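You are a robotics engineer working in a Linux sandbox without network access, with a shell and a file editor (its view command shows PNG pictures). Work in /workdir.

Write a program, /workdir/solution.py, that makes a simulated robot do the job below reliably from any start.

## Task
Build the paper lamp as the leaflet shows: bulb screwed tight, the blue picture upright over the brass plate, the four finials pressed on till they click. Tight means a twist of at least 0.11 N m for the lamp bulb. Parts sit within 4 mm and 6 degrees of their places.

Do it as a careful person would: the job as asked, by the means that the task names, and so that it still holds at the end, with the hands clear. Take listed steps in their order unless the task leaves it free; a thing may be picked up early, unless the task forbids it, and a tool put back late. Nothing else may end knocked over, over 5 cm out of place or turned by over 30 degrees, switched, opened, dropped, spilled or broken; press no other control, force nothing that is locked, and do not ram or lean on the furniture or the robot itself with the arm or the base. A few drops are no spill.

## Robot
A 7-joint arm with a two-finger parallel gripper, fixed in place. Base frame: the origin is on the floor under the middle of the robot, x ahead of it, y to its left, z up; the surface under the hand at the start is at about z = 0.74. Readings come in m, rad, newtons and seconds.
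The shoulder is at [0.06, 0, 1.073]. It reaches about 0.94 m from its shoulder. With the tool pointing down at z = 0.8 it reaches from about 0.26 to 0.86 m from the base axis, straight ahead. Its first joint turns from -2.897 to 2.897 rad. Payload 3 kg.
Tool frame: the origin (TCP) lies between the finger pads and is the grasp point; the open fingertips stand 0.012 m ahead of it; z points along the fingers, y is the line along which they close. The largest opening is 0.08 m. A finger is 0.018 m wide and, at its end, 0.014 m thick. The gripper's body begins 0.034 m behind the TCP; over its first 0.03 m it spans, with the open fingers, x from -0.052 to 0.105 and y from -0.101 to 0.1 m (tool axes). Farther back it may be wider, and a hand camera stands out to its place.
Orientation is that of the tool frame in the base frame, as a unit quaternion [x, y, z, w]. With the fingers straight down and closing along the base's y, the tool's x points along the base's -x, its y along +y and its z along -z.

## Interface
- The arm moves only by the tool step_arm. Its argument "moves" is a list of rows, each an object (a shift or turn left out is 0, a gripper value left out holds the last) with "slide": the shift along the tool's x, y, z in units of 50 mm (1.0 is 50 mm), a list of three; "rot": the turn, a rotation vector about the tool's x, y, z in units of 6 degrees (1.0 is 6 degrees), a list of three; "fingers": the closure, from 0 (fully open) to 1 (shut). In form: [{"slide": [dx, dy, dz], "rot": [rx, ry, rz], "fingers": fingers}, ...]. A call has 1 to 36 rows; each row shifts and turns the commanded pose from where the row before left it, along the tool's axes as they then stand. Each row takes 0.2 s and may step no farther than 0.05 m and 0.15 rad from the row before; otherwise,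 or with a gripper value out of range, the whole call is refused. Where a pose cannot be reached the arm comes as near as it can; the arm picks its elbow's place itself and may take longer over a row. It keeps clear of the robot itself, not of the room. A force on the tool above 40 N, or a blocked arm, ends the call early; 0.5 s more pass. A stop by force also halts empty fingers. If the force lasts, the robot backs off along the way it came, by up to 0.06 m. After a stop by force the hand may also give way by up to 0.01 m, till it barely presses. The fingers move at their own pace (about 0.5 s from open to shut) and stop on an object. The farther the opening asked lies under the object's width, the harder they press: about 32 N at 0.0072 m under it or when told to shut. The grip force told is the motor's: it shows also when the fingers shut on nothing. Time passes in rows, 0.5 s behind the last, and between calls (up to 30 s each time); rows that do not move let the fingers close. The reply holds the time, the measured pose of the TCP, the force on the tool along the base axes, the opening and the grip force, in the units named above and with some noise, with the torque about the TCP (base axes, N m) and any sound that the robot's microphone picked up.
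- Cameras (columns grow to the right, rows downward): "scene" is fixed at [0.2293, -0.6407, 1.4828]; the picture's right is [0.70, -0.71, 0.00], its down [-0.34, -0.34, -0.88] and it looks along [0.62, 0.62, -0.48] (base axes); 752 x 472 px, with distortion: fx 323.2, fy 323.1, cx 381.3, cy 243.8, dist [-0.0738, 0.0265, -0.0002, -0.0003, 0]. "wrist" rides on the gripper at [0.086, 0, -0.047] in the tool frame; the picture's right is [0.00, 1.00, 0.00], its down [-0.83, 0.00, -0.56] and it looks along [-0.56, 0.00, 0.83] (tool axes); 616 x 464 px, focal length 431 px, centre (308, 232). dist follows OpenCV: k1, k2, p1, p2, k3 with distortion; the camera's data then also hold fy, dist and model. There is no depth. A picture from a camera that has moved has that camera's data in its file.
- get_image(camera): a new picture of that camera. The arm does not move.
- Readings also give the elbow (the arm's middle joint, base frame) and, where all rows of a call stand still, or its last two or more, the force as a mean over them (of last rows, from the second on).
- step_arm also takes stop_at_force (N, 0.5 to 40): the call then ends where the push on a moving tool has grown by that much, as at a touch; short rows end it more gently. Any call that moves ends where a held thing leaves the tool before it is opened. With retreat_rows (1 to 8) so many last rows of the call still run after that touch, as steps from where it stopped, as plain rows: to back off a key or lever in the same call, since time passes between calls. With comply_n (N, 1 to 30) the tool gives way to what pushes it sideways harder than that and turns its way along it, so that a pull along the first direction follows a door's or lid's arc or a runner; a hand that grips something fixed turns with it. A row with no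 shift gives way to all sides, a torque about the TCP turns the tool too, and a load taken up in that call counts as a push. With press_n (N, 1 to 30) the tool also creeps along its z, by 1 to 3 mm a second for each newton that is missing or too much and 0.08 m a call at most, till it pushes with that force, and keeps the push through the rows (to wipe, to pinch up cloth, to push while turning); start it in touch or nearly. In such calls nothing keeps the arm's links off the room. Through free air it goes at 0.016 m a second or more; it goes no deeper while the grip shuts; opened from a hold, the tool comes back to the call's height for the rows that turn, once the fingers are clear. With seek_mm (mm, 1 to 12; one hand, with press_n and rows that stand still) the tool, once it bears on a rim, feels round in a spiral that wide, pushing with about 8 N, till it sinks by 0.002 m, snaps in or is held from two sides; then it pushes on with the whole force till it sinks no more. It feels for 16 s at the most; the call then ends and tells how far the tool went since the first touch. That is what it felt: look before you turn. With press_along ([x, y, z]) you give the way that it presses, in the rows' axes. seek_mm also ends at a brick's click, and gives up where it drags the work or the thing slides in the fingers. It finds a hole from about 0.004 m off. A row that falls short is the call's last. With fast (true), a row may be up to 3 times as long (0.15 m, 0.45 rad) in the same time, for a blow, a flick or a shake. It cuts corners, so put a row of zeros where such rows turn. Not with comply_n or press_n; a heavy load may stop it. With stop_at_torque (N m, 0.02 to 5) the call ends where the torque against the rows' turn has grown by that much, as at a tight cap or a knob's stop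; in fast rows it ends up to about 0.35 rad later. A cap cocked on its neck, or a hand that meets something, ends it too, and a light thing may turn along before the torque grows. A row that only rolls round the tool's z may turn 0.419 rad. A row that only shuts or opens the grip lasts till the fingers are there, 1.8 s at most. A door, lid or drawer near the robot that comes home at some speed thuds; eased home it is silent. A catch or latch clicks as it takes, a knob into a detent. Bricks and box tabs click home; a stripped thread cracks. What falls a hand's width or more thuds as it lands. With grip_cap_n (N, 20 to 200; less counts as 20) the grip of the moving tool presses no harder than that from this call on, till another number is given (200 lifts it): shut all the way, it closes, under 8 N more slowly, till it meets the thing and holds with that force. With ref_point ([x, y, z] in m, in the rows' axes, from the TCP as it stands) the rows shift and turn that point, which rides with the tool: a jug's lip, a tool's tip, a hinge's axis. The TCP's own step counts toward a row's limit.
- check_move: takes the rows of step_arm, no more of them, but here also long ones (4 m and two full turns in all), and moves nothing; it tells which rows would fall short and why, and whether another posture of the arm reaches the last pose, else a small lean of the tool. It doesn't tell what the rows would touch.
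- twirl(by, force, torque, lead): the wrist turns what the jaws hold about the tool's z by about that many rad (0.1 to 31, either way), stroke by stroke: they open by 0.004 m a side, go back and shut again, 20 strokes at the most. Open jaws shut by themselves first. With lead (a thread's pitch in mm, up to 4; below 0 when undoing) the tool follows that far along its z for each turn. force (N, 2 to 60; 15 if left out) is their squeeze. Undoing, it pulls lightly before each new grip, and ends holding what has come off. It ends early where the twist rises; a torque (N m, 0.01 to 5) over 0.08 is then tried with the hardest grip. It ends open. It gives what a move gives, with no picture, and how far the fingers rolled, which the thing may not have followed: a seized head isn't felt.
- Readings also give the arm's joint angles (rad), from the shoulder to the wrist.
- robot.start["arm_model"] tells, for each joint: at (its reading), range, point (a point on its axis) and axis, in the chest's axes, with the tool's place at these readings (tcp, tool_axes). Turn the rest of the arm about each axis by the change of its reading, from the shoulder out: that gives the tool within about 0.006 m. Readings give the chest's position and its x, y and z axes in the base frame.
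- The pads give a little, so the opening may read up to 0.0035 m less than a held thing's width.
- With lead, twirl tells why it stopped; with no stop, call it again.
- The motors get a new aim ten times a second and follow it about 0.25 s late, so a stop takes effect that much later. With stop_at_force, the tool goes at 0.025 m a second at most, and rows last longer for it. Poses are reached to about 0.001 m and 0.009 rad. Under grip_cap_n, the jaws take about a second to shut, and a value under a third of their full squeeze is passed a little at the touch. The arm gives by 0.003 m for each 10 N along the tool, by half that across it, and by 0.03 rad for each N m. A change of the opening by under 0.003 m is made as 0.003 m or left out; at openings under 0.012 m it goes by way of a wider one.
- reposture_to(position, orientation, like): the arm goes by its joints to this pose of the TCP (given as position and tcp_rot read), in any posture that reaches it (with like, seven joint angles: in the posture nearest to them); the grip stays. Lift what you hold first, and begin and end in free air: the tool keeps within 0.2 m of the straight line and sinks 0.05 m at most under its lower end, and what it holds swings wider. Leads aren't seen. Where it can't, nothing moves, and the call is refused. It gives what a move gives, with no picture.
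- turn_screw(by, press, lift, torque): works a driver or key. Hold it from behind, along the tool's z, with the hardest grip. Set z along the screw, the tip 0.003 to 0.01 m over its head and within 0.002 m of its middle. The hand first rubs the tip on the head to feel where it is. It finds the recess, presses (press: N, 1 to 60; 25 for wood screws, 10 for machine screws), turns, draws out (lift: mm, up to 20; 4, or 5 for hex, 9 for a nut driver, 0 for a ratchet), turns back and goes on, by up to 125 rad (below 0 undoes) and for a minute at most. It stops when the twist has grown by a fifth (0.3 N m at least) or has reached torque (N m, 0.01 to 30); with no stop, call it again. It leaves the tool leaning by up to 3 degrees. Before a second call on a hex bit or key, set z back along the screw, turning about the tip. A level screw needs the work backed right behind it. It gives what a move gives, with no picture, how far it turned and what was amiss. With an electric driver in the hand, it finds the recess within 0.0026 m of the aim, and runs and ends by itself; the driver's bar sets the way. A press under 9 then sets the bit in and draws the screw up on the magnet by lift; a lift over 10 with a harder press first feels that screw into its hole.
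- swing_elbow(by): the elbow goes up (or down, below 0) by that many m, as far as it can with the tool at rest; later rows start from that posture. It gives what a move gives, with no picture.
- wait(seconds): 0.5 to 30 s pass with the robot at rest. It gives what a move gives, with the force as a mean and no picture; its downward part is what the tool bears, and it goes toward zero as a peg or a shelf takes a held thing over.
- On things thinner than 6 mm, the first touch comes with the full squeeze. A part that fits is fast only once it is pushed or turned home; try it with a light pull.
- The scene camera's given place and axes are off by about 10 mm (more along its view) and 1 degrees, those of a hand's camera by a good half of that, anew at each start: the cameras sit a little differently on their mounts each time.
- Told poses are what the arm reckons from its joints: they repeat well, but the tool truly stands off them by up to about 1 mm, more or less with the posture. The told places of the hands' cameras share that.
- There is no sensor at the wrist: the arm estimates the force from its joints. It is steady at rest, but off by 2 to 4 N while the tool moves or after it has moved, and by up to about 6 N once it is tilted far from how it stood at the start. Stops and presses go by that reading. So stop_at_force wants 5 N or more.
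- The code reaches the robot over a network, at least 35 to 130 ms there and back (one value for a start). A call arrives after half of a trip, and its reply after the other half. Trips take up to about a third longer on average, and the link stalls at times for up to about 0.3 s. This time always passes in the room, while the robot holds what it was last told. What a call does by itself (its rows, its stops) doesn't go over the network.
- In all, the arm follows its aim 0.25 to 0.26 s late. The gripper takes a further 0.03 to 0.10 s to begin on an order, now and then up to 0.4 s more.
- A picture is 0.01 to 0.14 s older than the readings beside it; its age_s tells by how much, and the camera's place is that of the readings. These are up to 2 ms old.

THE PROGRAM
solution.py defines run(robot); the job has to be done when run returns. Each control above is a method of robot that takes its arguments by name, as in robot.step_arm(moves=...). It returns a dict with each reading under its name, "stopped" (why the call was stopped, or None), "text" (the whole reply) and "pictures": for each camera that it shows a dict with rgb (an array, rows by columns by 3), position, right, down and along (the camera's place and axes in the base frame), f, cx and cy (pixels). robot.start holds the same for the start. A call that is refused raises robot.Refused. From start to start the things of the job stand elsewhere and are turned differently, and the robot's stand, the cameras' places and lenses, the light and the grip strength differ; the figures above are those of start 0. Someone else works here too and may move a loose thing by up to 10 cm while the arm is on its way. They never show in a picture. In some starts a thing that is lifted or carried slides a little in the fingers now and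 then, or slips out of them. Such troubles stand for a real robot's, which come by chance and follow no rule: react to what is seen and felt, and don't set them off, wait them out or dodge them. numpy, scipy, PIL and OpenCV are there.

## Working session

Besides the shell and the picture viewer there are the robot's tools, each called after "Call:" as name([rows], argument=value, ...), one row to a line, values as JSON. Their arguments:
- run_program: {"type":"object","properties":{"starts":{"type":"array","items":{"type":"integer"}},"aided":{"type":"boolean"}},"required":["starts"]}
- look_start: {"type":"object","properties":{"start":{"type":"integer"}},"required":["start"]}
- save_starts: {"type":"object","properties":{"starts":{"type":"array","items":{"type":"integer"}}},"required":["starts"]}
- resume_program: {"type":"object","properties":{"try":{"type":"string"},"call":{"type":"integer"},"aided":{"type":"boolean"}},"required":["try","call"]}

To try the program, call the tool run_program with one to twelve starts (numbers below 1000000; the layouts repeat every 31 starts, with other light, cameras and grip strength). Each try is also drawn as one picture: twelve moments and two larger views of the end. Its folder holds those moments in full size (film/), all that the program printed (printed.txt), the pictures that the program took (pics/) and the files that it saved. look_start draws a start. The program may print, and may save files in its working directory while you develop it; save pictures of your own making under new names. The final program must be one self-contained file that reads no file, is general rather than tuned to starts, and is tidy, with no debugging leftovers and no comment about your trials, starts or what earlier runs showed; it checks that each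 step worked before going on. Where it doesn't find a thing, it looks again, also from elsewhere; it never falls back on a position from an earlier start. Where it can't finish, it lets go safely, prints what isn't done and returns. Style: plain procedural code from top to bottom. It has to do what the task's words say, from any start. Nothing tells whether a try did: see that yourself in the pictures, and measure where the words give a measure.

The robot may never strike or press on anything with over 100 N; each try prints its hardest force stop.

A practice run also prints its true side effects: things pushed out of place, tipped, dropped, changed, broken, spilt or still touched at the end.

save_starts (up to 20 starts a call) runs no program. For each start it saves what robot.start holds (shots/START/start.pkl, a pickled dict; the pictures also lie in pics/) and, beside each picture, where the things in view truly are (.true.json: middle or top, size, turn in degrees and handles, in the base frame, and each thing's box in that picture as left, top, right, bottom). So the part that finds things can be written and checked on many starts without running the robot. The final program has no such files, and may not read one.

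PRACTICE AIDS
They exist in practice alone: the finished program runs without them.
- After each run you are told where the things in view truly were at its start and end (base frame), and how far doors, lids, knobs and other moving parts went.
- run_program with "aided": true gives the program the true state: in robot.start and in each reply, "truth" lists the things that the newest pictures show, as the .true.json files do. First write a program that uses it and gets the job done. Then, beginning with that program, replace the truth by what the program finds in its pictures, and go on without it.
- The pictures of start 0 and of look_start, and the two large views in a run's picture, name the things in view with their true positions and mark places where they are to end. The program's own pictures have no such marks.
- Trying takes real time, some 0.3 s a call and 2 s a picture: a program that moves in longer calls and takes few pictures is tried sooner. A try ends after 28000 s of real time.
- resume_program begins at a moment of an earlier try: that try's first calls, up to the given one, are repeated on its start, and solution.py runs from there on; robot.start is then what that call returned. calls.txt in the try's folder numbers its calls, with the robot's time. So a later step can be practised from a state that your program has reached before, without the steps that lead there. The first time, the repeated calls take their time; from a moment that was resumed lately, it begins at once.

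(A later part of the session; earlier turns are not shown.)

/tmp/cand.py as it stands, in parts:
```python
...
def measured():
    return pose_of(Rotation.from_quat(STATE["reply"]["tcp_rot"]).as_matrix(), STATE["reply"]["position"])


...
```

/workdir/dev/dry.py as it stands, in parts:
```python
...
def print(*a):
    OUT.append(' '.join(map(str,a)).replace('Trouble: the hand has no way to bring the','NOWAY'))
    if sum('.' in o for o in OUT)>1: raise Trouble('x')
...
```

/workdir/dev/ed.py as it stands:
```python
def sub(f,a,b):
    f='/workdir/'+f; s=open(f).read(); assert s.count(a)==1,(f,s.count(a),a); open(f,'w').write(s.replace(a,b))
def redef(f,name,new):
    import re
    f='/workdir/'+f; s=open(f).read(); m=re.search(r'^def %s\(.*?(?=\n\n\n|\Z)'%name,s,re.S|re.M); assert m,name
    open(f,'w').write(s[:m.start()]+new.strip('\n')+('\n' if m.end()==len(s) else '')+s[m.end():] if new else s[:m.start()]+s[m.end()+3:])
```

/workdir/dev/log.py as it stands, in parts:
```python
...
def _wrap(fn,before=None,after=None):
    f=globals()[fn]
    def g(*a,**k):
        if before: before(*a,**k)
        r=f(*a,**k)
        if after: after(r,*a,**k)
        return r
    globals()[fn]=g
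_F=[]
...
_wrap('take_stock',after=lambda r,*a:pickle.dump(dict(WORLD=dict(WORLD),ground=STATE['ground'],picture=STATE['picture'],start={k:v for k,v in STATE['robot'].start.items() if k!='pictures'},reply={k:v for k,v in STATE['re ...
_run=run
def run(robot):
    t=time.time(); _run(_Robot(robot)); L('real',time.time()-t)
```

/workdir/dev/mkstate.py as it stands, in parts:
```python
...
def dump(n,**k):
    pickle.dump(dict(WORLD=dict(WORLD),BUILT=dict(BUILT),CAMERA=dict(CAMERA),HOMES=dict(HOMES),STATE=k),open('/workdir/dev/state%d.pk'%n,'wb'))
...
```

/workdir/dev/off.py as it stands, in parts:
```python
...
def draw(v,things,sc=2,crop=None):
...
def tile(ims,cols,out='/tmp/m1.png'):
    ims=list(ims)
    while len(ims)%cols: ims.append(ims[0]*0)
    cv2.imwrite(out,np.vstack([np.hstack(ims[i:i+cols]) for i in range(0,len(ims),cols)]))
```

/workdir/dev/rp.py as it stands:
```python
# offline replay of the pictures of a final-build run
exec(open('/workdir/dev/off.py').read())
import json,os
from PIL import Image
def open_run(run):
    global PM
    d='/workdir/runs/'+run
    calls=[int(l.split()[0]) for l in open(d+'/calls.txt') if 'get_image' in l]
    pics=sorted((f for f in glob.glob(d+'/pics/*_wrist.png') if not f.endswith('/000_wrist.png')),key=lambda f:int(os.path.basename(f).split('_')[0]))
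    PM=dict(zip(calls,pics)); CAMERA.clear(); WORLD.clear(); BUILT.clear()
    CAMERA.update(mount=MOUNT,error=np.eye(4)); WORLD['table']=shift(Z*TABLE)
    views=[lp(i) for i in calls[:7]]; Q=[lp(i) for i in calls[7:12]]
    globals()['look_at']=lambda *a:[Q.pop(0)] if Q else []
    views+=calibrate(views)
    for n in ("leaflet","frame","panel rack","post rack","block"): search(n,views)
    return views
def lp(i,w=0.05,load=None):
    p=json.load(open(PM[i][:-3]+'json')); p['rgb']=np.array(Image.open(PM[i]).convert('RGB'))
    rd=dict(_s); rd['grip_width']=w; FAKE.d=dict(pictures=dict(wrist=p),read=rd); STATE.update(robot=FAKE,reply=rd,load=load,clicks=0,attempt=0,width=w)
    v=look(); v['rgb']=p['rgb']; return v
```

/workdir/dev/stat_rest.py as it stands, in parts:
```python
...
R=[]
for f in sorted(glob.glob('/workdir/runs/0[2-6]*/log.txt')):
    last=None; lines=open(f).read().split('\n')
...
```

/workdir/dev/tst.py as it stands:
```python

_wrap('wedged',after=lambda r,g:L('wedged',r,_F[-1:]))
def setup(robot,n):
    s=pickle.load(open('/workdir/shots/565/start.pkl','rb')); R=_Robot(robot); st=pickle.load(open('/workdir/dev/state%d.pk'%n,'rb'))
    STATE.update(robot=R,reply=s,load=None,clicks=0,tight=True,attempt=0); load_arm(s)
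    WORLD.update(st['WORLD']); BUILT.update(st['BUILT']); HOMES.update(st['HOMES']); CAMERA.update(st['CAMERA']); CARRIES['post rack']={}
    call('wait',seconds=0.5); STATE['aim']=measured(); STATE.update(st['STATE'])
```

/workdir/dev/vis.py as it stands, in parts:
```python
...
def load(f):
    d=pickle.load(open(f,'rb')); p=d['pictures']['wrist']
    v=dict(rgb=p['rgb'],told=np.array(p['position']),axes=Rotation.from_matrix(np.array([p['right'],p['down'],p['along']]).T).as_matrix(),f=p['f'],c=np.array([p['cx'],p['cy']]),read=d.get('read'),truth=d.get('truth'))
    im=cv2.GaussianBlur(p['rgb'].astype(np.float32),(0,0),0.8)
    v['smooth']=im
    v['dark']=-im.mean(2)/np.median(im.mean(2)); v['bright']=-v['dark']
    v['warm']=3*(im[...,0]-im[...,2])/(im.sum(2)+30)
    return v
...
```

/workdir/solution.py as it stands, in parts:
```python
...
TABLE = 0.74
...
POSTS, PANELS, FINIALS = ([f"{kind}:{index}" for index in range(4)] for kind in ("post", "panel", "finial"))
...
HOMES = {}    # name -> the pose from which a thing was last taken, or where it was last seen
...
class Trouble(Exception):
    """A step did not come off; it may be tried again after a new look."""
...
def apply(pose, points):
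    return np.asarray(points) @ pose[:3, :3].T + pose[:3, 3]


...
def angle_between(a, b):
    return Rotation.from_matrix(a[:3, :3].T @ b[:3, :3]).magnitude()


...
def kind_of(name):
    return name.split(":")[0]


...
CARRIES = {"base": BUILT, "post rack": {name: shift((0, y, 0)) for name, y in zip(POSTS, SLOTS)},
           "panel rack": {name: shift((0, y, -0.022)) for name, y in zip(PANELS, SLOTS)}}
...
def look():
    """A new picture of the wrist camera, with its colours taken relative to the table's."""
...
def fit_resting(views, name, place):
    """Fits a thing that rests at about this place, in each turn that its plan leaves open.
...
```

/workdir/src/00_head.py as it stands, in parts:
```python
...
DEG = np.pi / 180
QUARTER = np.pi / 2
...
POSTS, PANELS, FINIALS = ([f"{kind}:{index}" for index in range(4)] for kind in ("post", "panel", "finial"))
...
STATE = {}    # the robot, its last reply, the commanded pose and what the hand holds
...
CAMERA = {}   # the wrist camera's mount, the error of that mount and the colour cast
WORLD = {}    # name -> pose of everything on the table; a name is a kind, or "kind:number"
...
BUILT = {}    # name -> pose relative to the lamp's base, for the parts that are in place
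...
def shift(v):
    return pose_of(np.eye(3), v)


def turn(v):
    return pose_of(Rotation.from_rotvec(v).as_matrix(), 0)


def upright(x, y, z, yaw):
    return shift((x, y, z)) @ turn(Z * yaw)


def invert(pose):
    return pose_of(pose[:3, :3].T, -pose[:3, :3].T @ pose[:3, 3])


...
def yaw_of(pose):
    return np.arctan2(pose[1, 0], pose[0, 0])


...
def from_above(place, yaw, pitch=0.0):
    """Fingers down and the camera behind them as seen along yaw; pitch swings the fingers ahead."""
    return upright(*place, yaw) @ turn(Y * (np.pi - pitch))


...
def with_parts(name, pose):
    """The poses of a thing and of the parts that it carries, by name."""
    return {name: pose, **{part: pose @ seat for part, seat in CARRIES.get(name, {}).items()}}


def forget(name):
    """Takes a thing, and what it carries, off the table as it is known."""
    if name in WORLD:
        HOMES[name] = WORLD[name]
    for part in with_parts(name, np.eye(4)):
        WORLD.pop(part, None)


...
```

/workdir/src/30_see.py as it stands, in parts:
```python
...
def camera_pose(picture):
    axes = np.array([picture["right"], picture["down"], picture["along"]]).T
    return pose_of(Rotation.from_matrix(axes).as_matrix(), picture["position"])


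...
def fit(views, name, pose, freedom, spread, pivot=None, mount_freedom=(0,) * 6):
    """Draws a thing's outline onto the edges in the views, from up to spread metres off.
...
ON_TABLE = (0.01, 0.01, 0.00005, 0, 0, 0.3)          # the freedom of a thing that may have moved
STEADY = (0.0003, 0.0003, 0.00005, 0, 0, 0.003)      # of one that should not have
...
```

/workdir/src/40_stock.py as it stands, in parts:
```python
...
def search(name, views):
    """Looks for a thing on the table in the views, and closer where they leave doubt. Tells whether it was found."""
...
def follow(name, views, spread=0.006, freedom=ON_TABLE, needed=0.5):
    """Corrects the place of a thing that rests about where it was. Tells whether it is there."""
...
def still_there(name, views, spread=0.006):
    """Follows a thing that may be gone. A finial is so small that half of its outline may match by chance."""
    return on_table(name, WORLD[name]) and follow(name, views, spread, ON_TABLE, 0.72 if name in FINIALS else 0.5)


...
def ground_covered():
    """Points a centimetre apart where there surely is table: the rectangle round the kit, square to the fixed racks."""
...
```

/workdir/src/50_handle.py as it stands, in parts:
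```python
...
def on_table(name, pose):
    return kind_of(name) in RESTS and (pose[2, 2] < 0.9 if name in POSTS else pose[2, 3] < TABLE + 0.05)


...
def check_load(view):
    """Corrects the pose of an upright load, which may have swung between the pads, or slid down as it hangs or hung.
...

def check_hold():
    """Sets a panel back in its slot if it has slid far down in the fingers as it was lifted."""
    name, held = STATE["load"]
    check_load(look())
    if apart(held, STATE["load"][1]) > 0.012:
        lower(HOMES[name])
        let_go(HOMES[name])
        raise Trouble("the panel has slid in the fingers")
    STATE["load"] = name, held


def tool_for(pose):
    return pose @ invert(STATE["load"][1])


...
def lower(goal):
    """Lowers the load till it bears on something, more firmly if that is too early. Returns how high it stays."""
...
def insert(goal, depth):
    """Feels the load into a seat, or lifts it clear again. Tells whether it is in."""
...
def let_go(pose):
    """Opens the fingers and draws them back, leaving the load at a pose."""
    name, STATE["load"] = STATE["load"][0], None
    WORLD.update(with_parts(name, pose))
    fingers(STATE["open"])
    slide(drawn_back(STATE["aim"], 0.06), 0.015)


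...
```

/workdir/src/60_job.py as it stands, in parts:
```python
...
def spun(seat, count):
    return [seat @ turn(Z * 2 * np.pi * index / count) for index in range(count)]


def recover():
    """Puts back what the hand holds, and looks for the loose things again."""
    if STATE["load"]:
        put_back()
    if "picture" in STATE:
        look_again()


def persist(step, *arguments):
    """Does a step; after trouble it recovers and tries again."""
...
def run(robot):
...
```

View /tmp/m1.png

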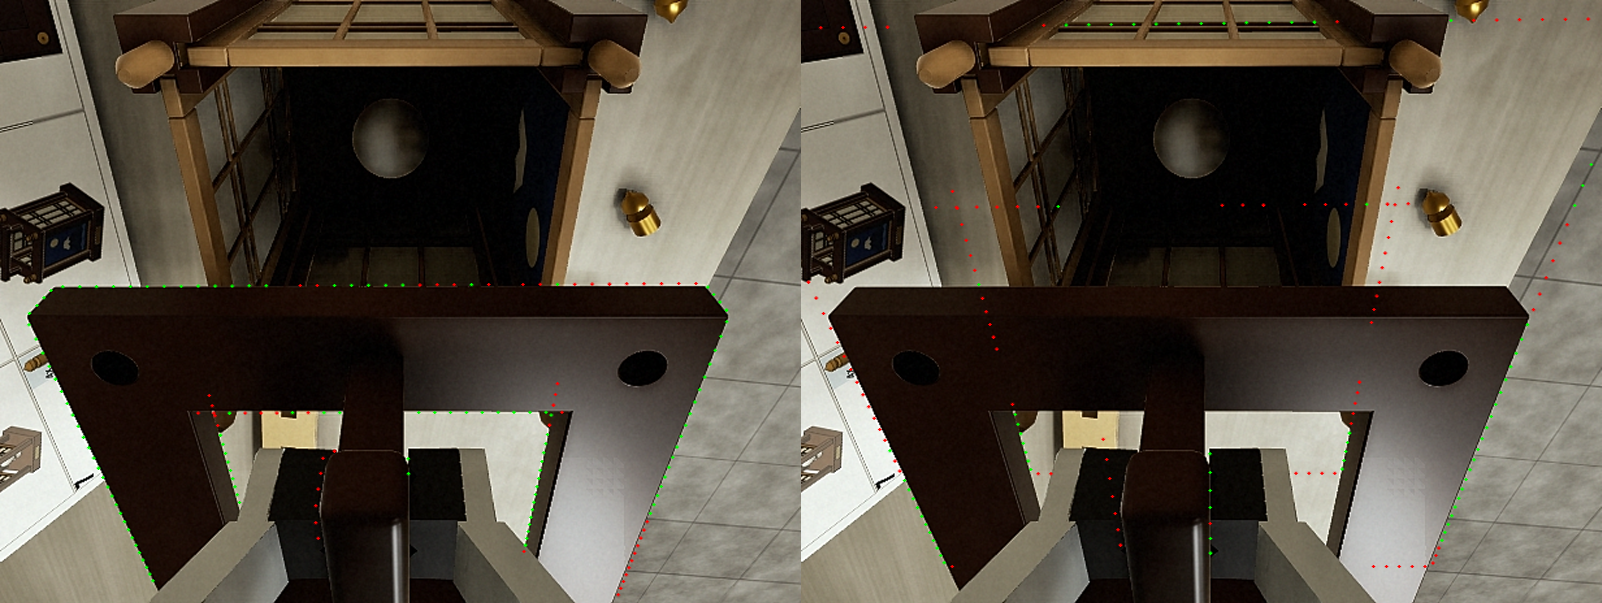

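```bash
cd /workdir; cat > /tmp/a.py <<'EOF'
exec(open('/workdir/dev/rp.py').read())
V=open_run('073_start593'); F0=WORLD['frame']; print('frame',F0[:3,3]*1000,yaw_of(F0)/DEG)
for n in POSTS+PANELS: forget(n)
ims=[]
for c in (274,301,305):
    v=lp(c,0.04); print(c,v['focal'],v['told'][:3,3])
    R=sorted((fit([v],'frame',F0@shift(X*dx),ON_TABLE,0.01) for dx in np.arange(-0.06,0.061,0.01)),key=lambda r:-r[2]); r=R[0]; print(r[0][:3,3]*1000,yaw_of(r[0])/DEG,r[1:]); ims.append(draw(v,[('frame',r[0])],sc=1))
tile(ims,3)
EOF
python3 /tmp/a.py
```

```text
frame [605.4766 397.4544 739.9831] 82.4161686017165
274 431.4 [0.5222 0.1566 1.1912]
[606.9665 397.3471 739.9814] 82.61192300136707 (np.float64(0.6726342871753475), np.float64(503.08020959636195))
301 431.4 [0.5232 0.1568 1.1911]
[606.7368 396.956  739.9813] 82.61925328881696 (np.float64(0.6598644144069045), np.float64(487.3821942495139))
305 431.4 [0.5937 0.3183 0.8999]
[600.7197 398.7051 739.9783] 82.53578615750314 (np.float64(0.48974796976933216), np.float64(653.4038307314752))
```

View /tmp/m1.png

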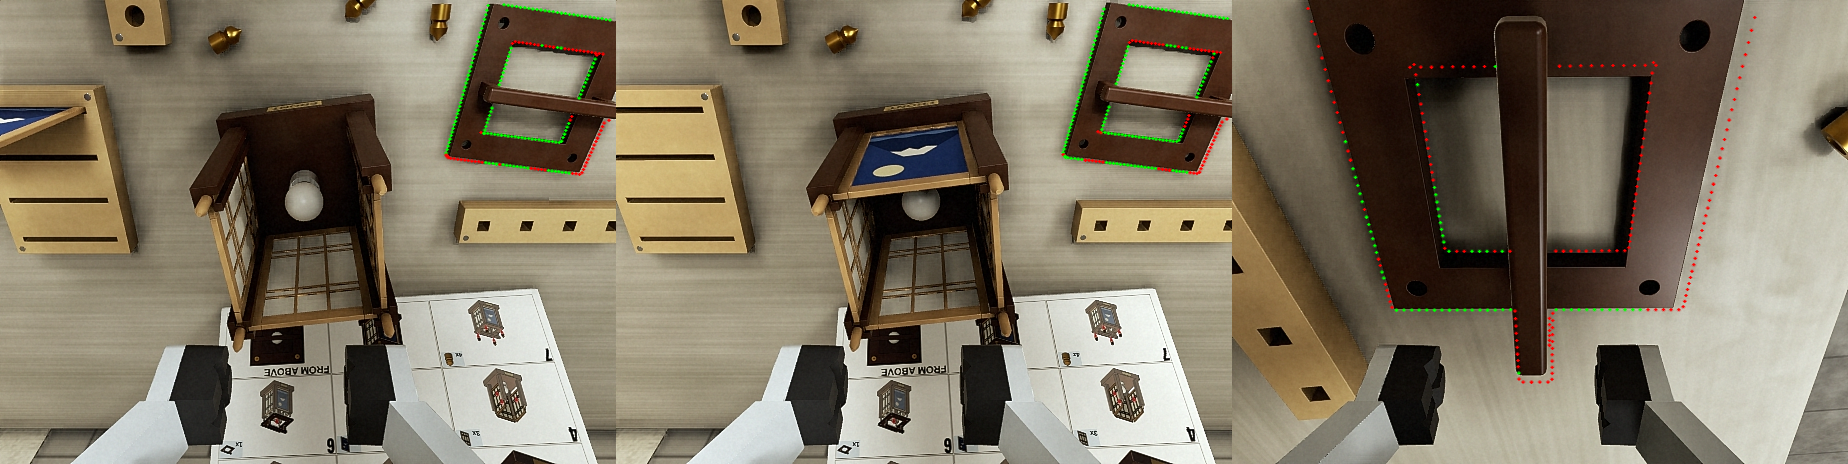

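Call:
save_starts(starts=[593])

```text
shots/593: start.pkl, pics/000_scene.true.json, pics/000_wrist.true.json
```

```bash
cd /workdir; cat > /tmp/a.py <<'EOF'
exec(open('/workdir/dev/rp.py').read())
for n in (0,565,579,593):
    s=pickle.load(open('/workdir/shots/%d/start.pkl'%n,'rb')); STATE['reply']=s; m=invert(measured())@camera_pose(s['pictures']['wrist']); print(n,m[:3,3]*1000,m[:3,2],s['pictures']['wrist']['f'])
MOUNT=m
V=open_run('073_start593'); e=CAMERA['error']; print(e[:3,3]*1000,Rotation.from_matrix(e[:3,:3]).as_rotvec()/DEG)
for n in ('base','frame','post rack','panel rack'): print(n,WORLD[n][:3,3]*1000,yaw_of(WORLD[n])/DEG, fit(V,n,WORLD[n],STEADY,0.002)[1:])
tile([draw(v,[('base',WORLD['base']),('frame',WORLD['frame'])],sc=1) for v in V[6:12]],3)
EOF
python3 /tmp/a.py
```

```text
0 [ 86.5  -0.8 -47.2] [-0.5639 -0.0004  0.8258] 431.4
565 [ 85.9981   0.644  -47.3   ] [-0.5609 -0.0009  0.8279] 431.4
579 [ 86.6004  -0.1268 -47.2   ] [-0.5609 -0.0015  0.8279] 431.4
593 [ 83.    0.4 -41.8] [-0.5624 -0.0006  0.8269] 431.4
[  5.9513   4.4623 -19.6289] [-0.1667 -0.4387  0.2282]
base [692.4454 156.4328 773.0162] 8.702724744994187 (np.float64(0.9155370157495366), np.float64(6895.710021958934))
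frame [604.2843 399.5657 739.9648] 82.66898362237593 (np.float64(0.9081792744923383), np.float64(4726.374589837074))
post rack [749.5096 439.5371 763.9909] -0.047759332876377826 (np.float64(0.96869421364589), np.float64(5543.211713010042))
panel rack [ 689.1531 -120.4285  767.9882] 89.97165779034094 (np.float64(0.708793953546193), np.float64(2959.6400813781756))
```

```bash
cd /workdir; python3 - <<'EOF'
import sys; sys.path.insert(0,'/workdir/dev')
from ed import *
sub('dev/rp.py',"    CAMERA.update(mount=MOUNT,error=np.eye(4))","""    mount=MOUNT; sp='/workdir/shots/%s/start.pkl'%run.split('start')[1]
    if os.path.exists(sp): s=pickle.load(open(sp,'rb')); STATE['reply']=s; mount=invert(measured())@camera_pose(s['pictures']['wrist'])
    CAMERA.update(mount=mount,error=np.eye(4))""")
EOF
cat > /tmp/a.py <<'EOF'
exec(open('/workdir/dev/rp.py').read())
V=open_run('073_start593'); F0=WORLD['frame']; print('frame',F0[:3,3]*1000,yaw_of(F0)/DEG)
for n in POSTS+PANELS: forget(n)
ims=[]
for c in (301,305):
    v=lp(c,0.04); r=fit([v],'frame',F0,ON_TABLE,0.01); print(c,r[0][:3,3]*1000,yaw_of(r[0])/DEG,r[1:],(invert(v['tool'])@r[0])[:3,3]*1000); ims.append(draw(v,[('frame',r[0])],sc=1))
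forget('frame'); WORLD['base']=upright(0.693,0.157,0.773,-81*DEG)
corners=[turn(Z*s*QUARTER)@shift((-0.06,-0.06,0)) for s in range(4)]; sides=[turn(Z*s*QUARTER)@shift((0,-0.06,0)) for s in range(4)]
BUILT.update({'bulb':shift(Z*0.001),**dict(zip(POSTS,corners)),**dict(zip(PANELS,sides))}); WORLD.update(with_parts('base',WORLD['base']))
held=invert(from_above(Z*0.048,0)); v=lp(313,0.013,('frame',held)); tool=v['tool']; print('tool',tool.round(3))
R=[]
for dx in np.arange(-0.05,0.051,0.01):
  for a in range(-40,41,10):
    p=tool@turn(Y*a*DEG)@shift(X*dx)@held
    r=fit([v],'frame',p,(0.005,0.0003,0.002,0.002,0.1,0.0005),0.01,tool); R.append((r[1],r[2],r[0]))
R.sort(key=lambda r:-r[0]*r[1])
for s,l,p in R[:4]:
    d=invert(tool)@p@invert(held); print(round(s,2),int(l),d[:3,3]*1000,Rotation.from_matrix(d[:3,:3]).as_rotvec()/DEG)
F=[]; _f=fit
def fit(*a,**k):
    r=_f(*a,**k); F.append((round(float(r[1]),2),int(r[2]))); return r
print(check_load(v),F)
ims.append(draw(v,[('frame',R[0][2]),('base',WORLD['base'])],sc=1))
tile(ims,3)
EOF
python3 /tmp/a.py
```

```text
frame [604.2843 399.5657 739.9648] 82.66898362237593
301 [603.7081 399.5161 739.9644] 82.58011986353765 (np.float64(0.8655642992900549), np.float64(638.4169414277453)) [-46.6534 243.3298 397.6213]
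305 [604.0181 399.8547 739.9474] 82.75322047420892 (np.float64(0.7974374930749185), np.float64(1061.1223757828375)) [  1.1117   0.592  118.3148]
tool [[ 0.13  -0.992 -0.001  0.692]
 [-0.992 -0.13  -0.002  0.157]
 [ 0.002  0.001 -1.     1.036]
 [ 0.     0.     0.     1.   ]]
0.88 889 [-54.7022   0.0431   0.5749] [-0.0792  0.3082  0.0287]
0.88 885 [-54.7397   0.0431   0.6134] [-0.0791  0.3468  0.022 ]
0.88 885 [-54.7294   0.0438   0.6065] [-0.0814  0.3494  0.0154]
0.88 885 [-54.7077   0.0433   0.5826] [-0.0809  0.3223  0.0222]
True [(0.52, 567), (0.52, 567), (0.52, 569), (0.29, 354), (0.32, 395), (0.54, 624)]
```

View /tmp/m1.png

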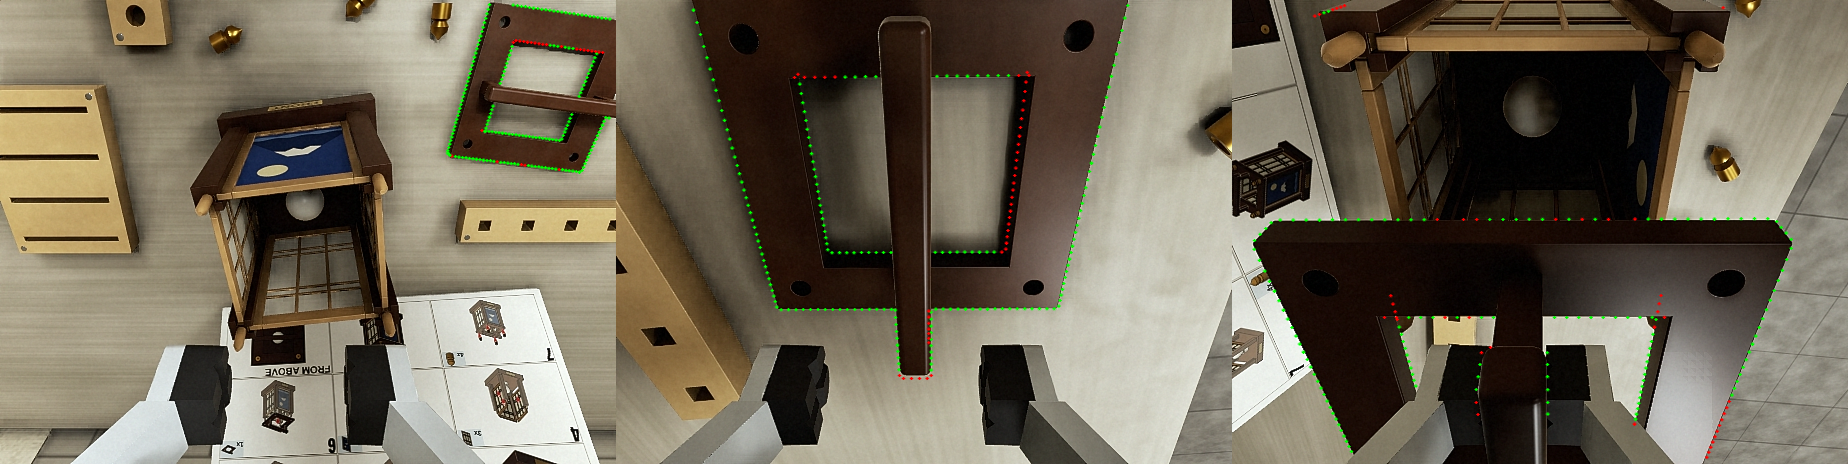

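```bash
cd /workdir; python3 - <<'EOF'
import sys,re,glob,numpy as np; sys.path.insert(0,'/workdir/dev')
from ed import *
S=[]
for f in sorted(glob.glob('runs/0[2-6]*/log.txt')):
    L=open(f).read().split('\n'); state=None
    for l in L:
        if 'PRINT Trouble' in l: state='t'
        if 'TAKE' in l: state=None
        m=re.search(r'follow frame (True|False) \[\(([\d.]+), (\d+)\)',l)
        if m and state: S.append(float(m[2]))
print(np.histogram(S,np.arange(0,1.11,0.1)-1e-6)[0])
sub('src/40_stock.py','''    """Follows a thing that may be gone. A finial is so small that half of its outline may match by chance."""
    return on_table(name, WORLD[name]) and follow(name, views, spread, ON_TABLE, 0.72 if name in FINIALS else 0.5)
''','''    """Follows a thing that may be gone. Of a finial or the frame, half the outline may match by chance."""
    needed = 0.72 if kind_of(name) in ("finial", "frame") else 0.5
    return on_table(name, WORLD[name]) and follow(name, views, spread, ON_TABLE, needed)
''')
sub('src/50_handle.py','''def tool_for(pose):''','''def check_centred():
    """Sets the frame down again if it does not hang by the middle of its handle."""
    view, (name, held) = look(), STATE["load"]
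    pose = view["tool"] @ held
    fits = [fit([view], name, pose @ shift(X * way), (0.003, 0.0003, 0.002, 0.002, 0.01, 0.002), 0.004)
            for way in np.linspace(-0.066, 0.066, 23)]
    along = apply(invert(pose), max(fits, key=lambda result: result[1])[0][:3, 3])[0]
    if abs(along) > 0.005:
        lower(HOMES[name])
        let_go(HOMES[name] @ shift(X * along))
        raise Trouble("the frame is not held by its middle")


def tool_for(pose):''')
sub('src/60_job.py','''            check_hold()
''','''            check_hold()
        if name == "frame" and STATE["attempt"] < 4:
            check_centred()
''')
EOF
cat > dev/mk593.py <<'EOF'
exec(open('/workdir/dev/rp.py').read())
corners=[turn(Z*s*QUARTER)@shift((-0.06,-0.06,0)) for s in range(4)]; sides=[turn(Z*s*QUARTER)@shift((0,-0.06,0)) for s in range(4)]
V=open_run('073_start593'); g=ground_covered(); WORLD['base']=upright(0.693,0.157,0.773,-81*DEG)
BUILT.update({'bulb':shift(Z*0.001),**dict(zip(POSTS,corners)),**dict(zip(PANELS,sides))}); WORLD.update(with_parts('base',WORLD['base'])); CARRIES['post rack']={}; CARRIES['panel rack']={}
v=lp(301,0.04); print(follow('base',[v]))
for n,p in zip(FINIALS,[(0.536,0.287),(0.52,0.209),(0.55,0.081),(0.463,0.39)]):
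    WORLD[n]=fit_resting([v]+V*(n!='finial:0'),n,upright(*p,TABLE,0))[0]
v=lp(305,0.04); follow('frame',[v]); f=WORLD['frame']; 
held=min((invert(from_above(Z*0.048,s)) for s in (0,np.pi)),key=lambda h:angle_between(v['tool']@h,f)); forget('frame')
pickle.dump(dict(WORLD=dict(WORLD),BUILT=dict(BUILT),CAMERA=dict(CAMERA),HOMES=dict(HOMES),STATE=dict(ground=g,picture=PANELS[0],load=('frame',held),width=0.013,open=0.04)),open('/workdir/dev/state593.pk','wb'))
EOF
python3 dev/mk593.py
cat > dev/t593.py <<'EOF'
def run(robot):
    setup(robot,593)
    try: check_centred()
    except Trouble as t: print(t,_F[-23:]); STATE['attempt']=1; recover()
    with suppress(Trouble): persist(mount,['frame'],spun(shift(Z*0.16),2))
    print(list(BUILT),_F[-30:])
EOF
cat src/*.py dev/log.py dev/tst.py dev/t593.py > solution.py
```

```text
[  7   1   2   1   0   0   0   2  24 130   0]
True
```

Call:
resume_program(try="073_start593", call=309)

```text
start 593: the program ran to its end; ended at 711 s after 60 calls; force stops 0; side effects: none; picture: runs/075_start593/film.png
truly, at the start (base frame, m): paper lamp base middle [0.693, 0.157, 0.767], turned -81.0 degrees; lamp post middle [0.75, 0.515, 0.847], turned 0.0 degrees; lamp post middle [0.75, 0.465, 0.847], turned -90.0 degrees; lamp post middle [0.75, 0.415, 0.847], turned 90.0 degrees; lamp post middle [0.75, 0.365, 0.847], turned 180.0 degrees; white lattice panel middle [0.763, -0.12, 0.825], turned -90.0 degrees; white lattice panel middle [0.713, -0.12, 0.825], turned -90.0 degrees; white lattice panel middle [0.667, -0.12, 0.825], turned -90.0 degrees; blue picture panel middle [0.613, -0.12, 0.825], turned -90.0 degrees; lamp top frame middle [0.604, 0.4, 0.769], turned -97.0 degrees; lamp bulb middle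 [0.491, 0.069, 0.755], turned -37.0 degrees; brass finial middle [0.818, 0.192, 0.749], turned 28.0 degrees; brass finial middle [0.52, 0.209, 0.749], turned -46.0 degrees; brass finial middle [0.55, 0.081, 0.749], turned 116.0 degrees; brass finial middle [0.463, 0.39, 0.749], turned -140.0 degrees
truly, at the end (base frame, m): paper lamp base middle [0.693, 0.157, 0.767], turned -83.0 degrees; lamp post middle [0.641, 0.09, 0.857], turned 7.0 degrees; lamp post middle [0.625, 0.209, 0.857], turned -82.0 degrees; lamp post middle [0.76, 0.105, 0.857], turned 97.0 degrees; lamp post middle [0.744, 0.224, 0.858], turned -173.0 degrees; white lattice panel middle [0.752, 0.165, 0.853], turned 98.0 degrees; white lattice panel middle [0.684, 0.216, 0.853], turned -172.0 degrees; white lattice panel middle [0.699, 0.098, 0.853], turned 7.0 degrees; blue picture panel middle [0.633, 0.15, 0.853], turned -83.0 degrees; lamp top frame middle [0.693, 0.156, 0.963], turned -83.0 degrees; lamp bulb middle [0.693, 0.157, 0.807], turned 104.0 degrees; brass finial middle [0.536, 0.287, 0.749], turned 90.0 degrees; brass finial middle [0.52, 0.209, 0.749], turned -46.0 degrees; brass finial middle [0.55, 0.081, 0.749], turned 116.0 degrees; brass finial middle [0.463, 0.39, 0.749], turned -140.0 degrees
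627 the frame is not held by its middle [(0.46, 423), (0.39, 329), (0.39, 331), (0.32, 289), (0.29, 275), (0.32, 309), (0.39, 428), (0.39, 429), (0.33, 362), (0.41, 386), (0.43, 403), (0.34, 427), (0.37, 459), (0.39, 480), (0.51, 626), (0.58, 686), (0.58, 683), (0.45, 519), (0.48, 543), (0.95, 971), (0.95, 971), (0.95, 966), (0.84, 730)]
710 ['bulb', 'post:0', 'post:1', 'post:2', 'post:3', 'panel:0', 'panel:1', 'panel:2', 'panel:3', 'frame'] [(0.82, 928), (0.82, 901), (0.82, 902), (0.44, 540), (0.28, 370), (0.87, 979), (0.79, 998), (0.74, 579)]
```

```bash
cd /workdir; python3 - <<'EOF'
s=open('dev/log.py').read()
s=s.replace("_run=run\n","_wrap('wedged',after=lambda r,g:L('wedged',r,_F[-1:]))\n_wrap('check_centred',after=lambda r:L('centred',[a for a,b in _F[-23:]]))\n_run=run\n")
open('dev/log.py','w').write(s)
s=open('dev/tst.py').read().replace("_wrap('wedged',after=lambda r,g:L('wedged',r,_F[-1:]))\n","")
open('dev/tst.py','w').write(s)
EOF
cat src/*.py dev/log.py > solution.py
```

```text
(no output)
```

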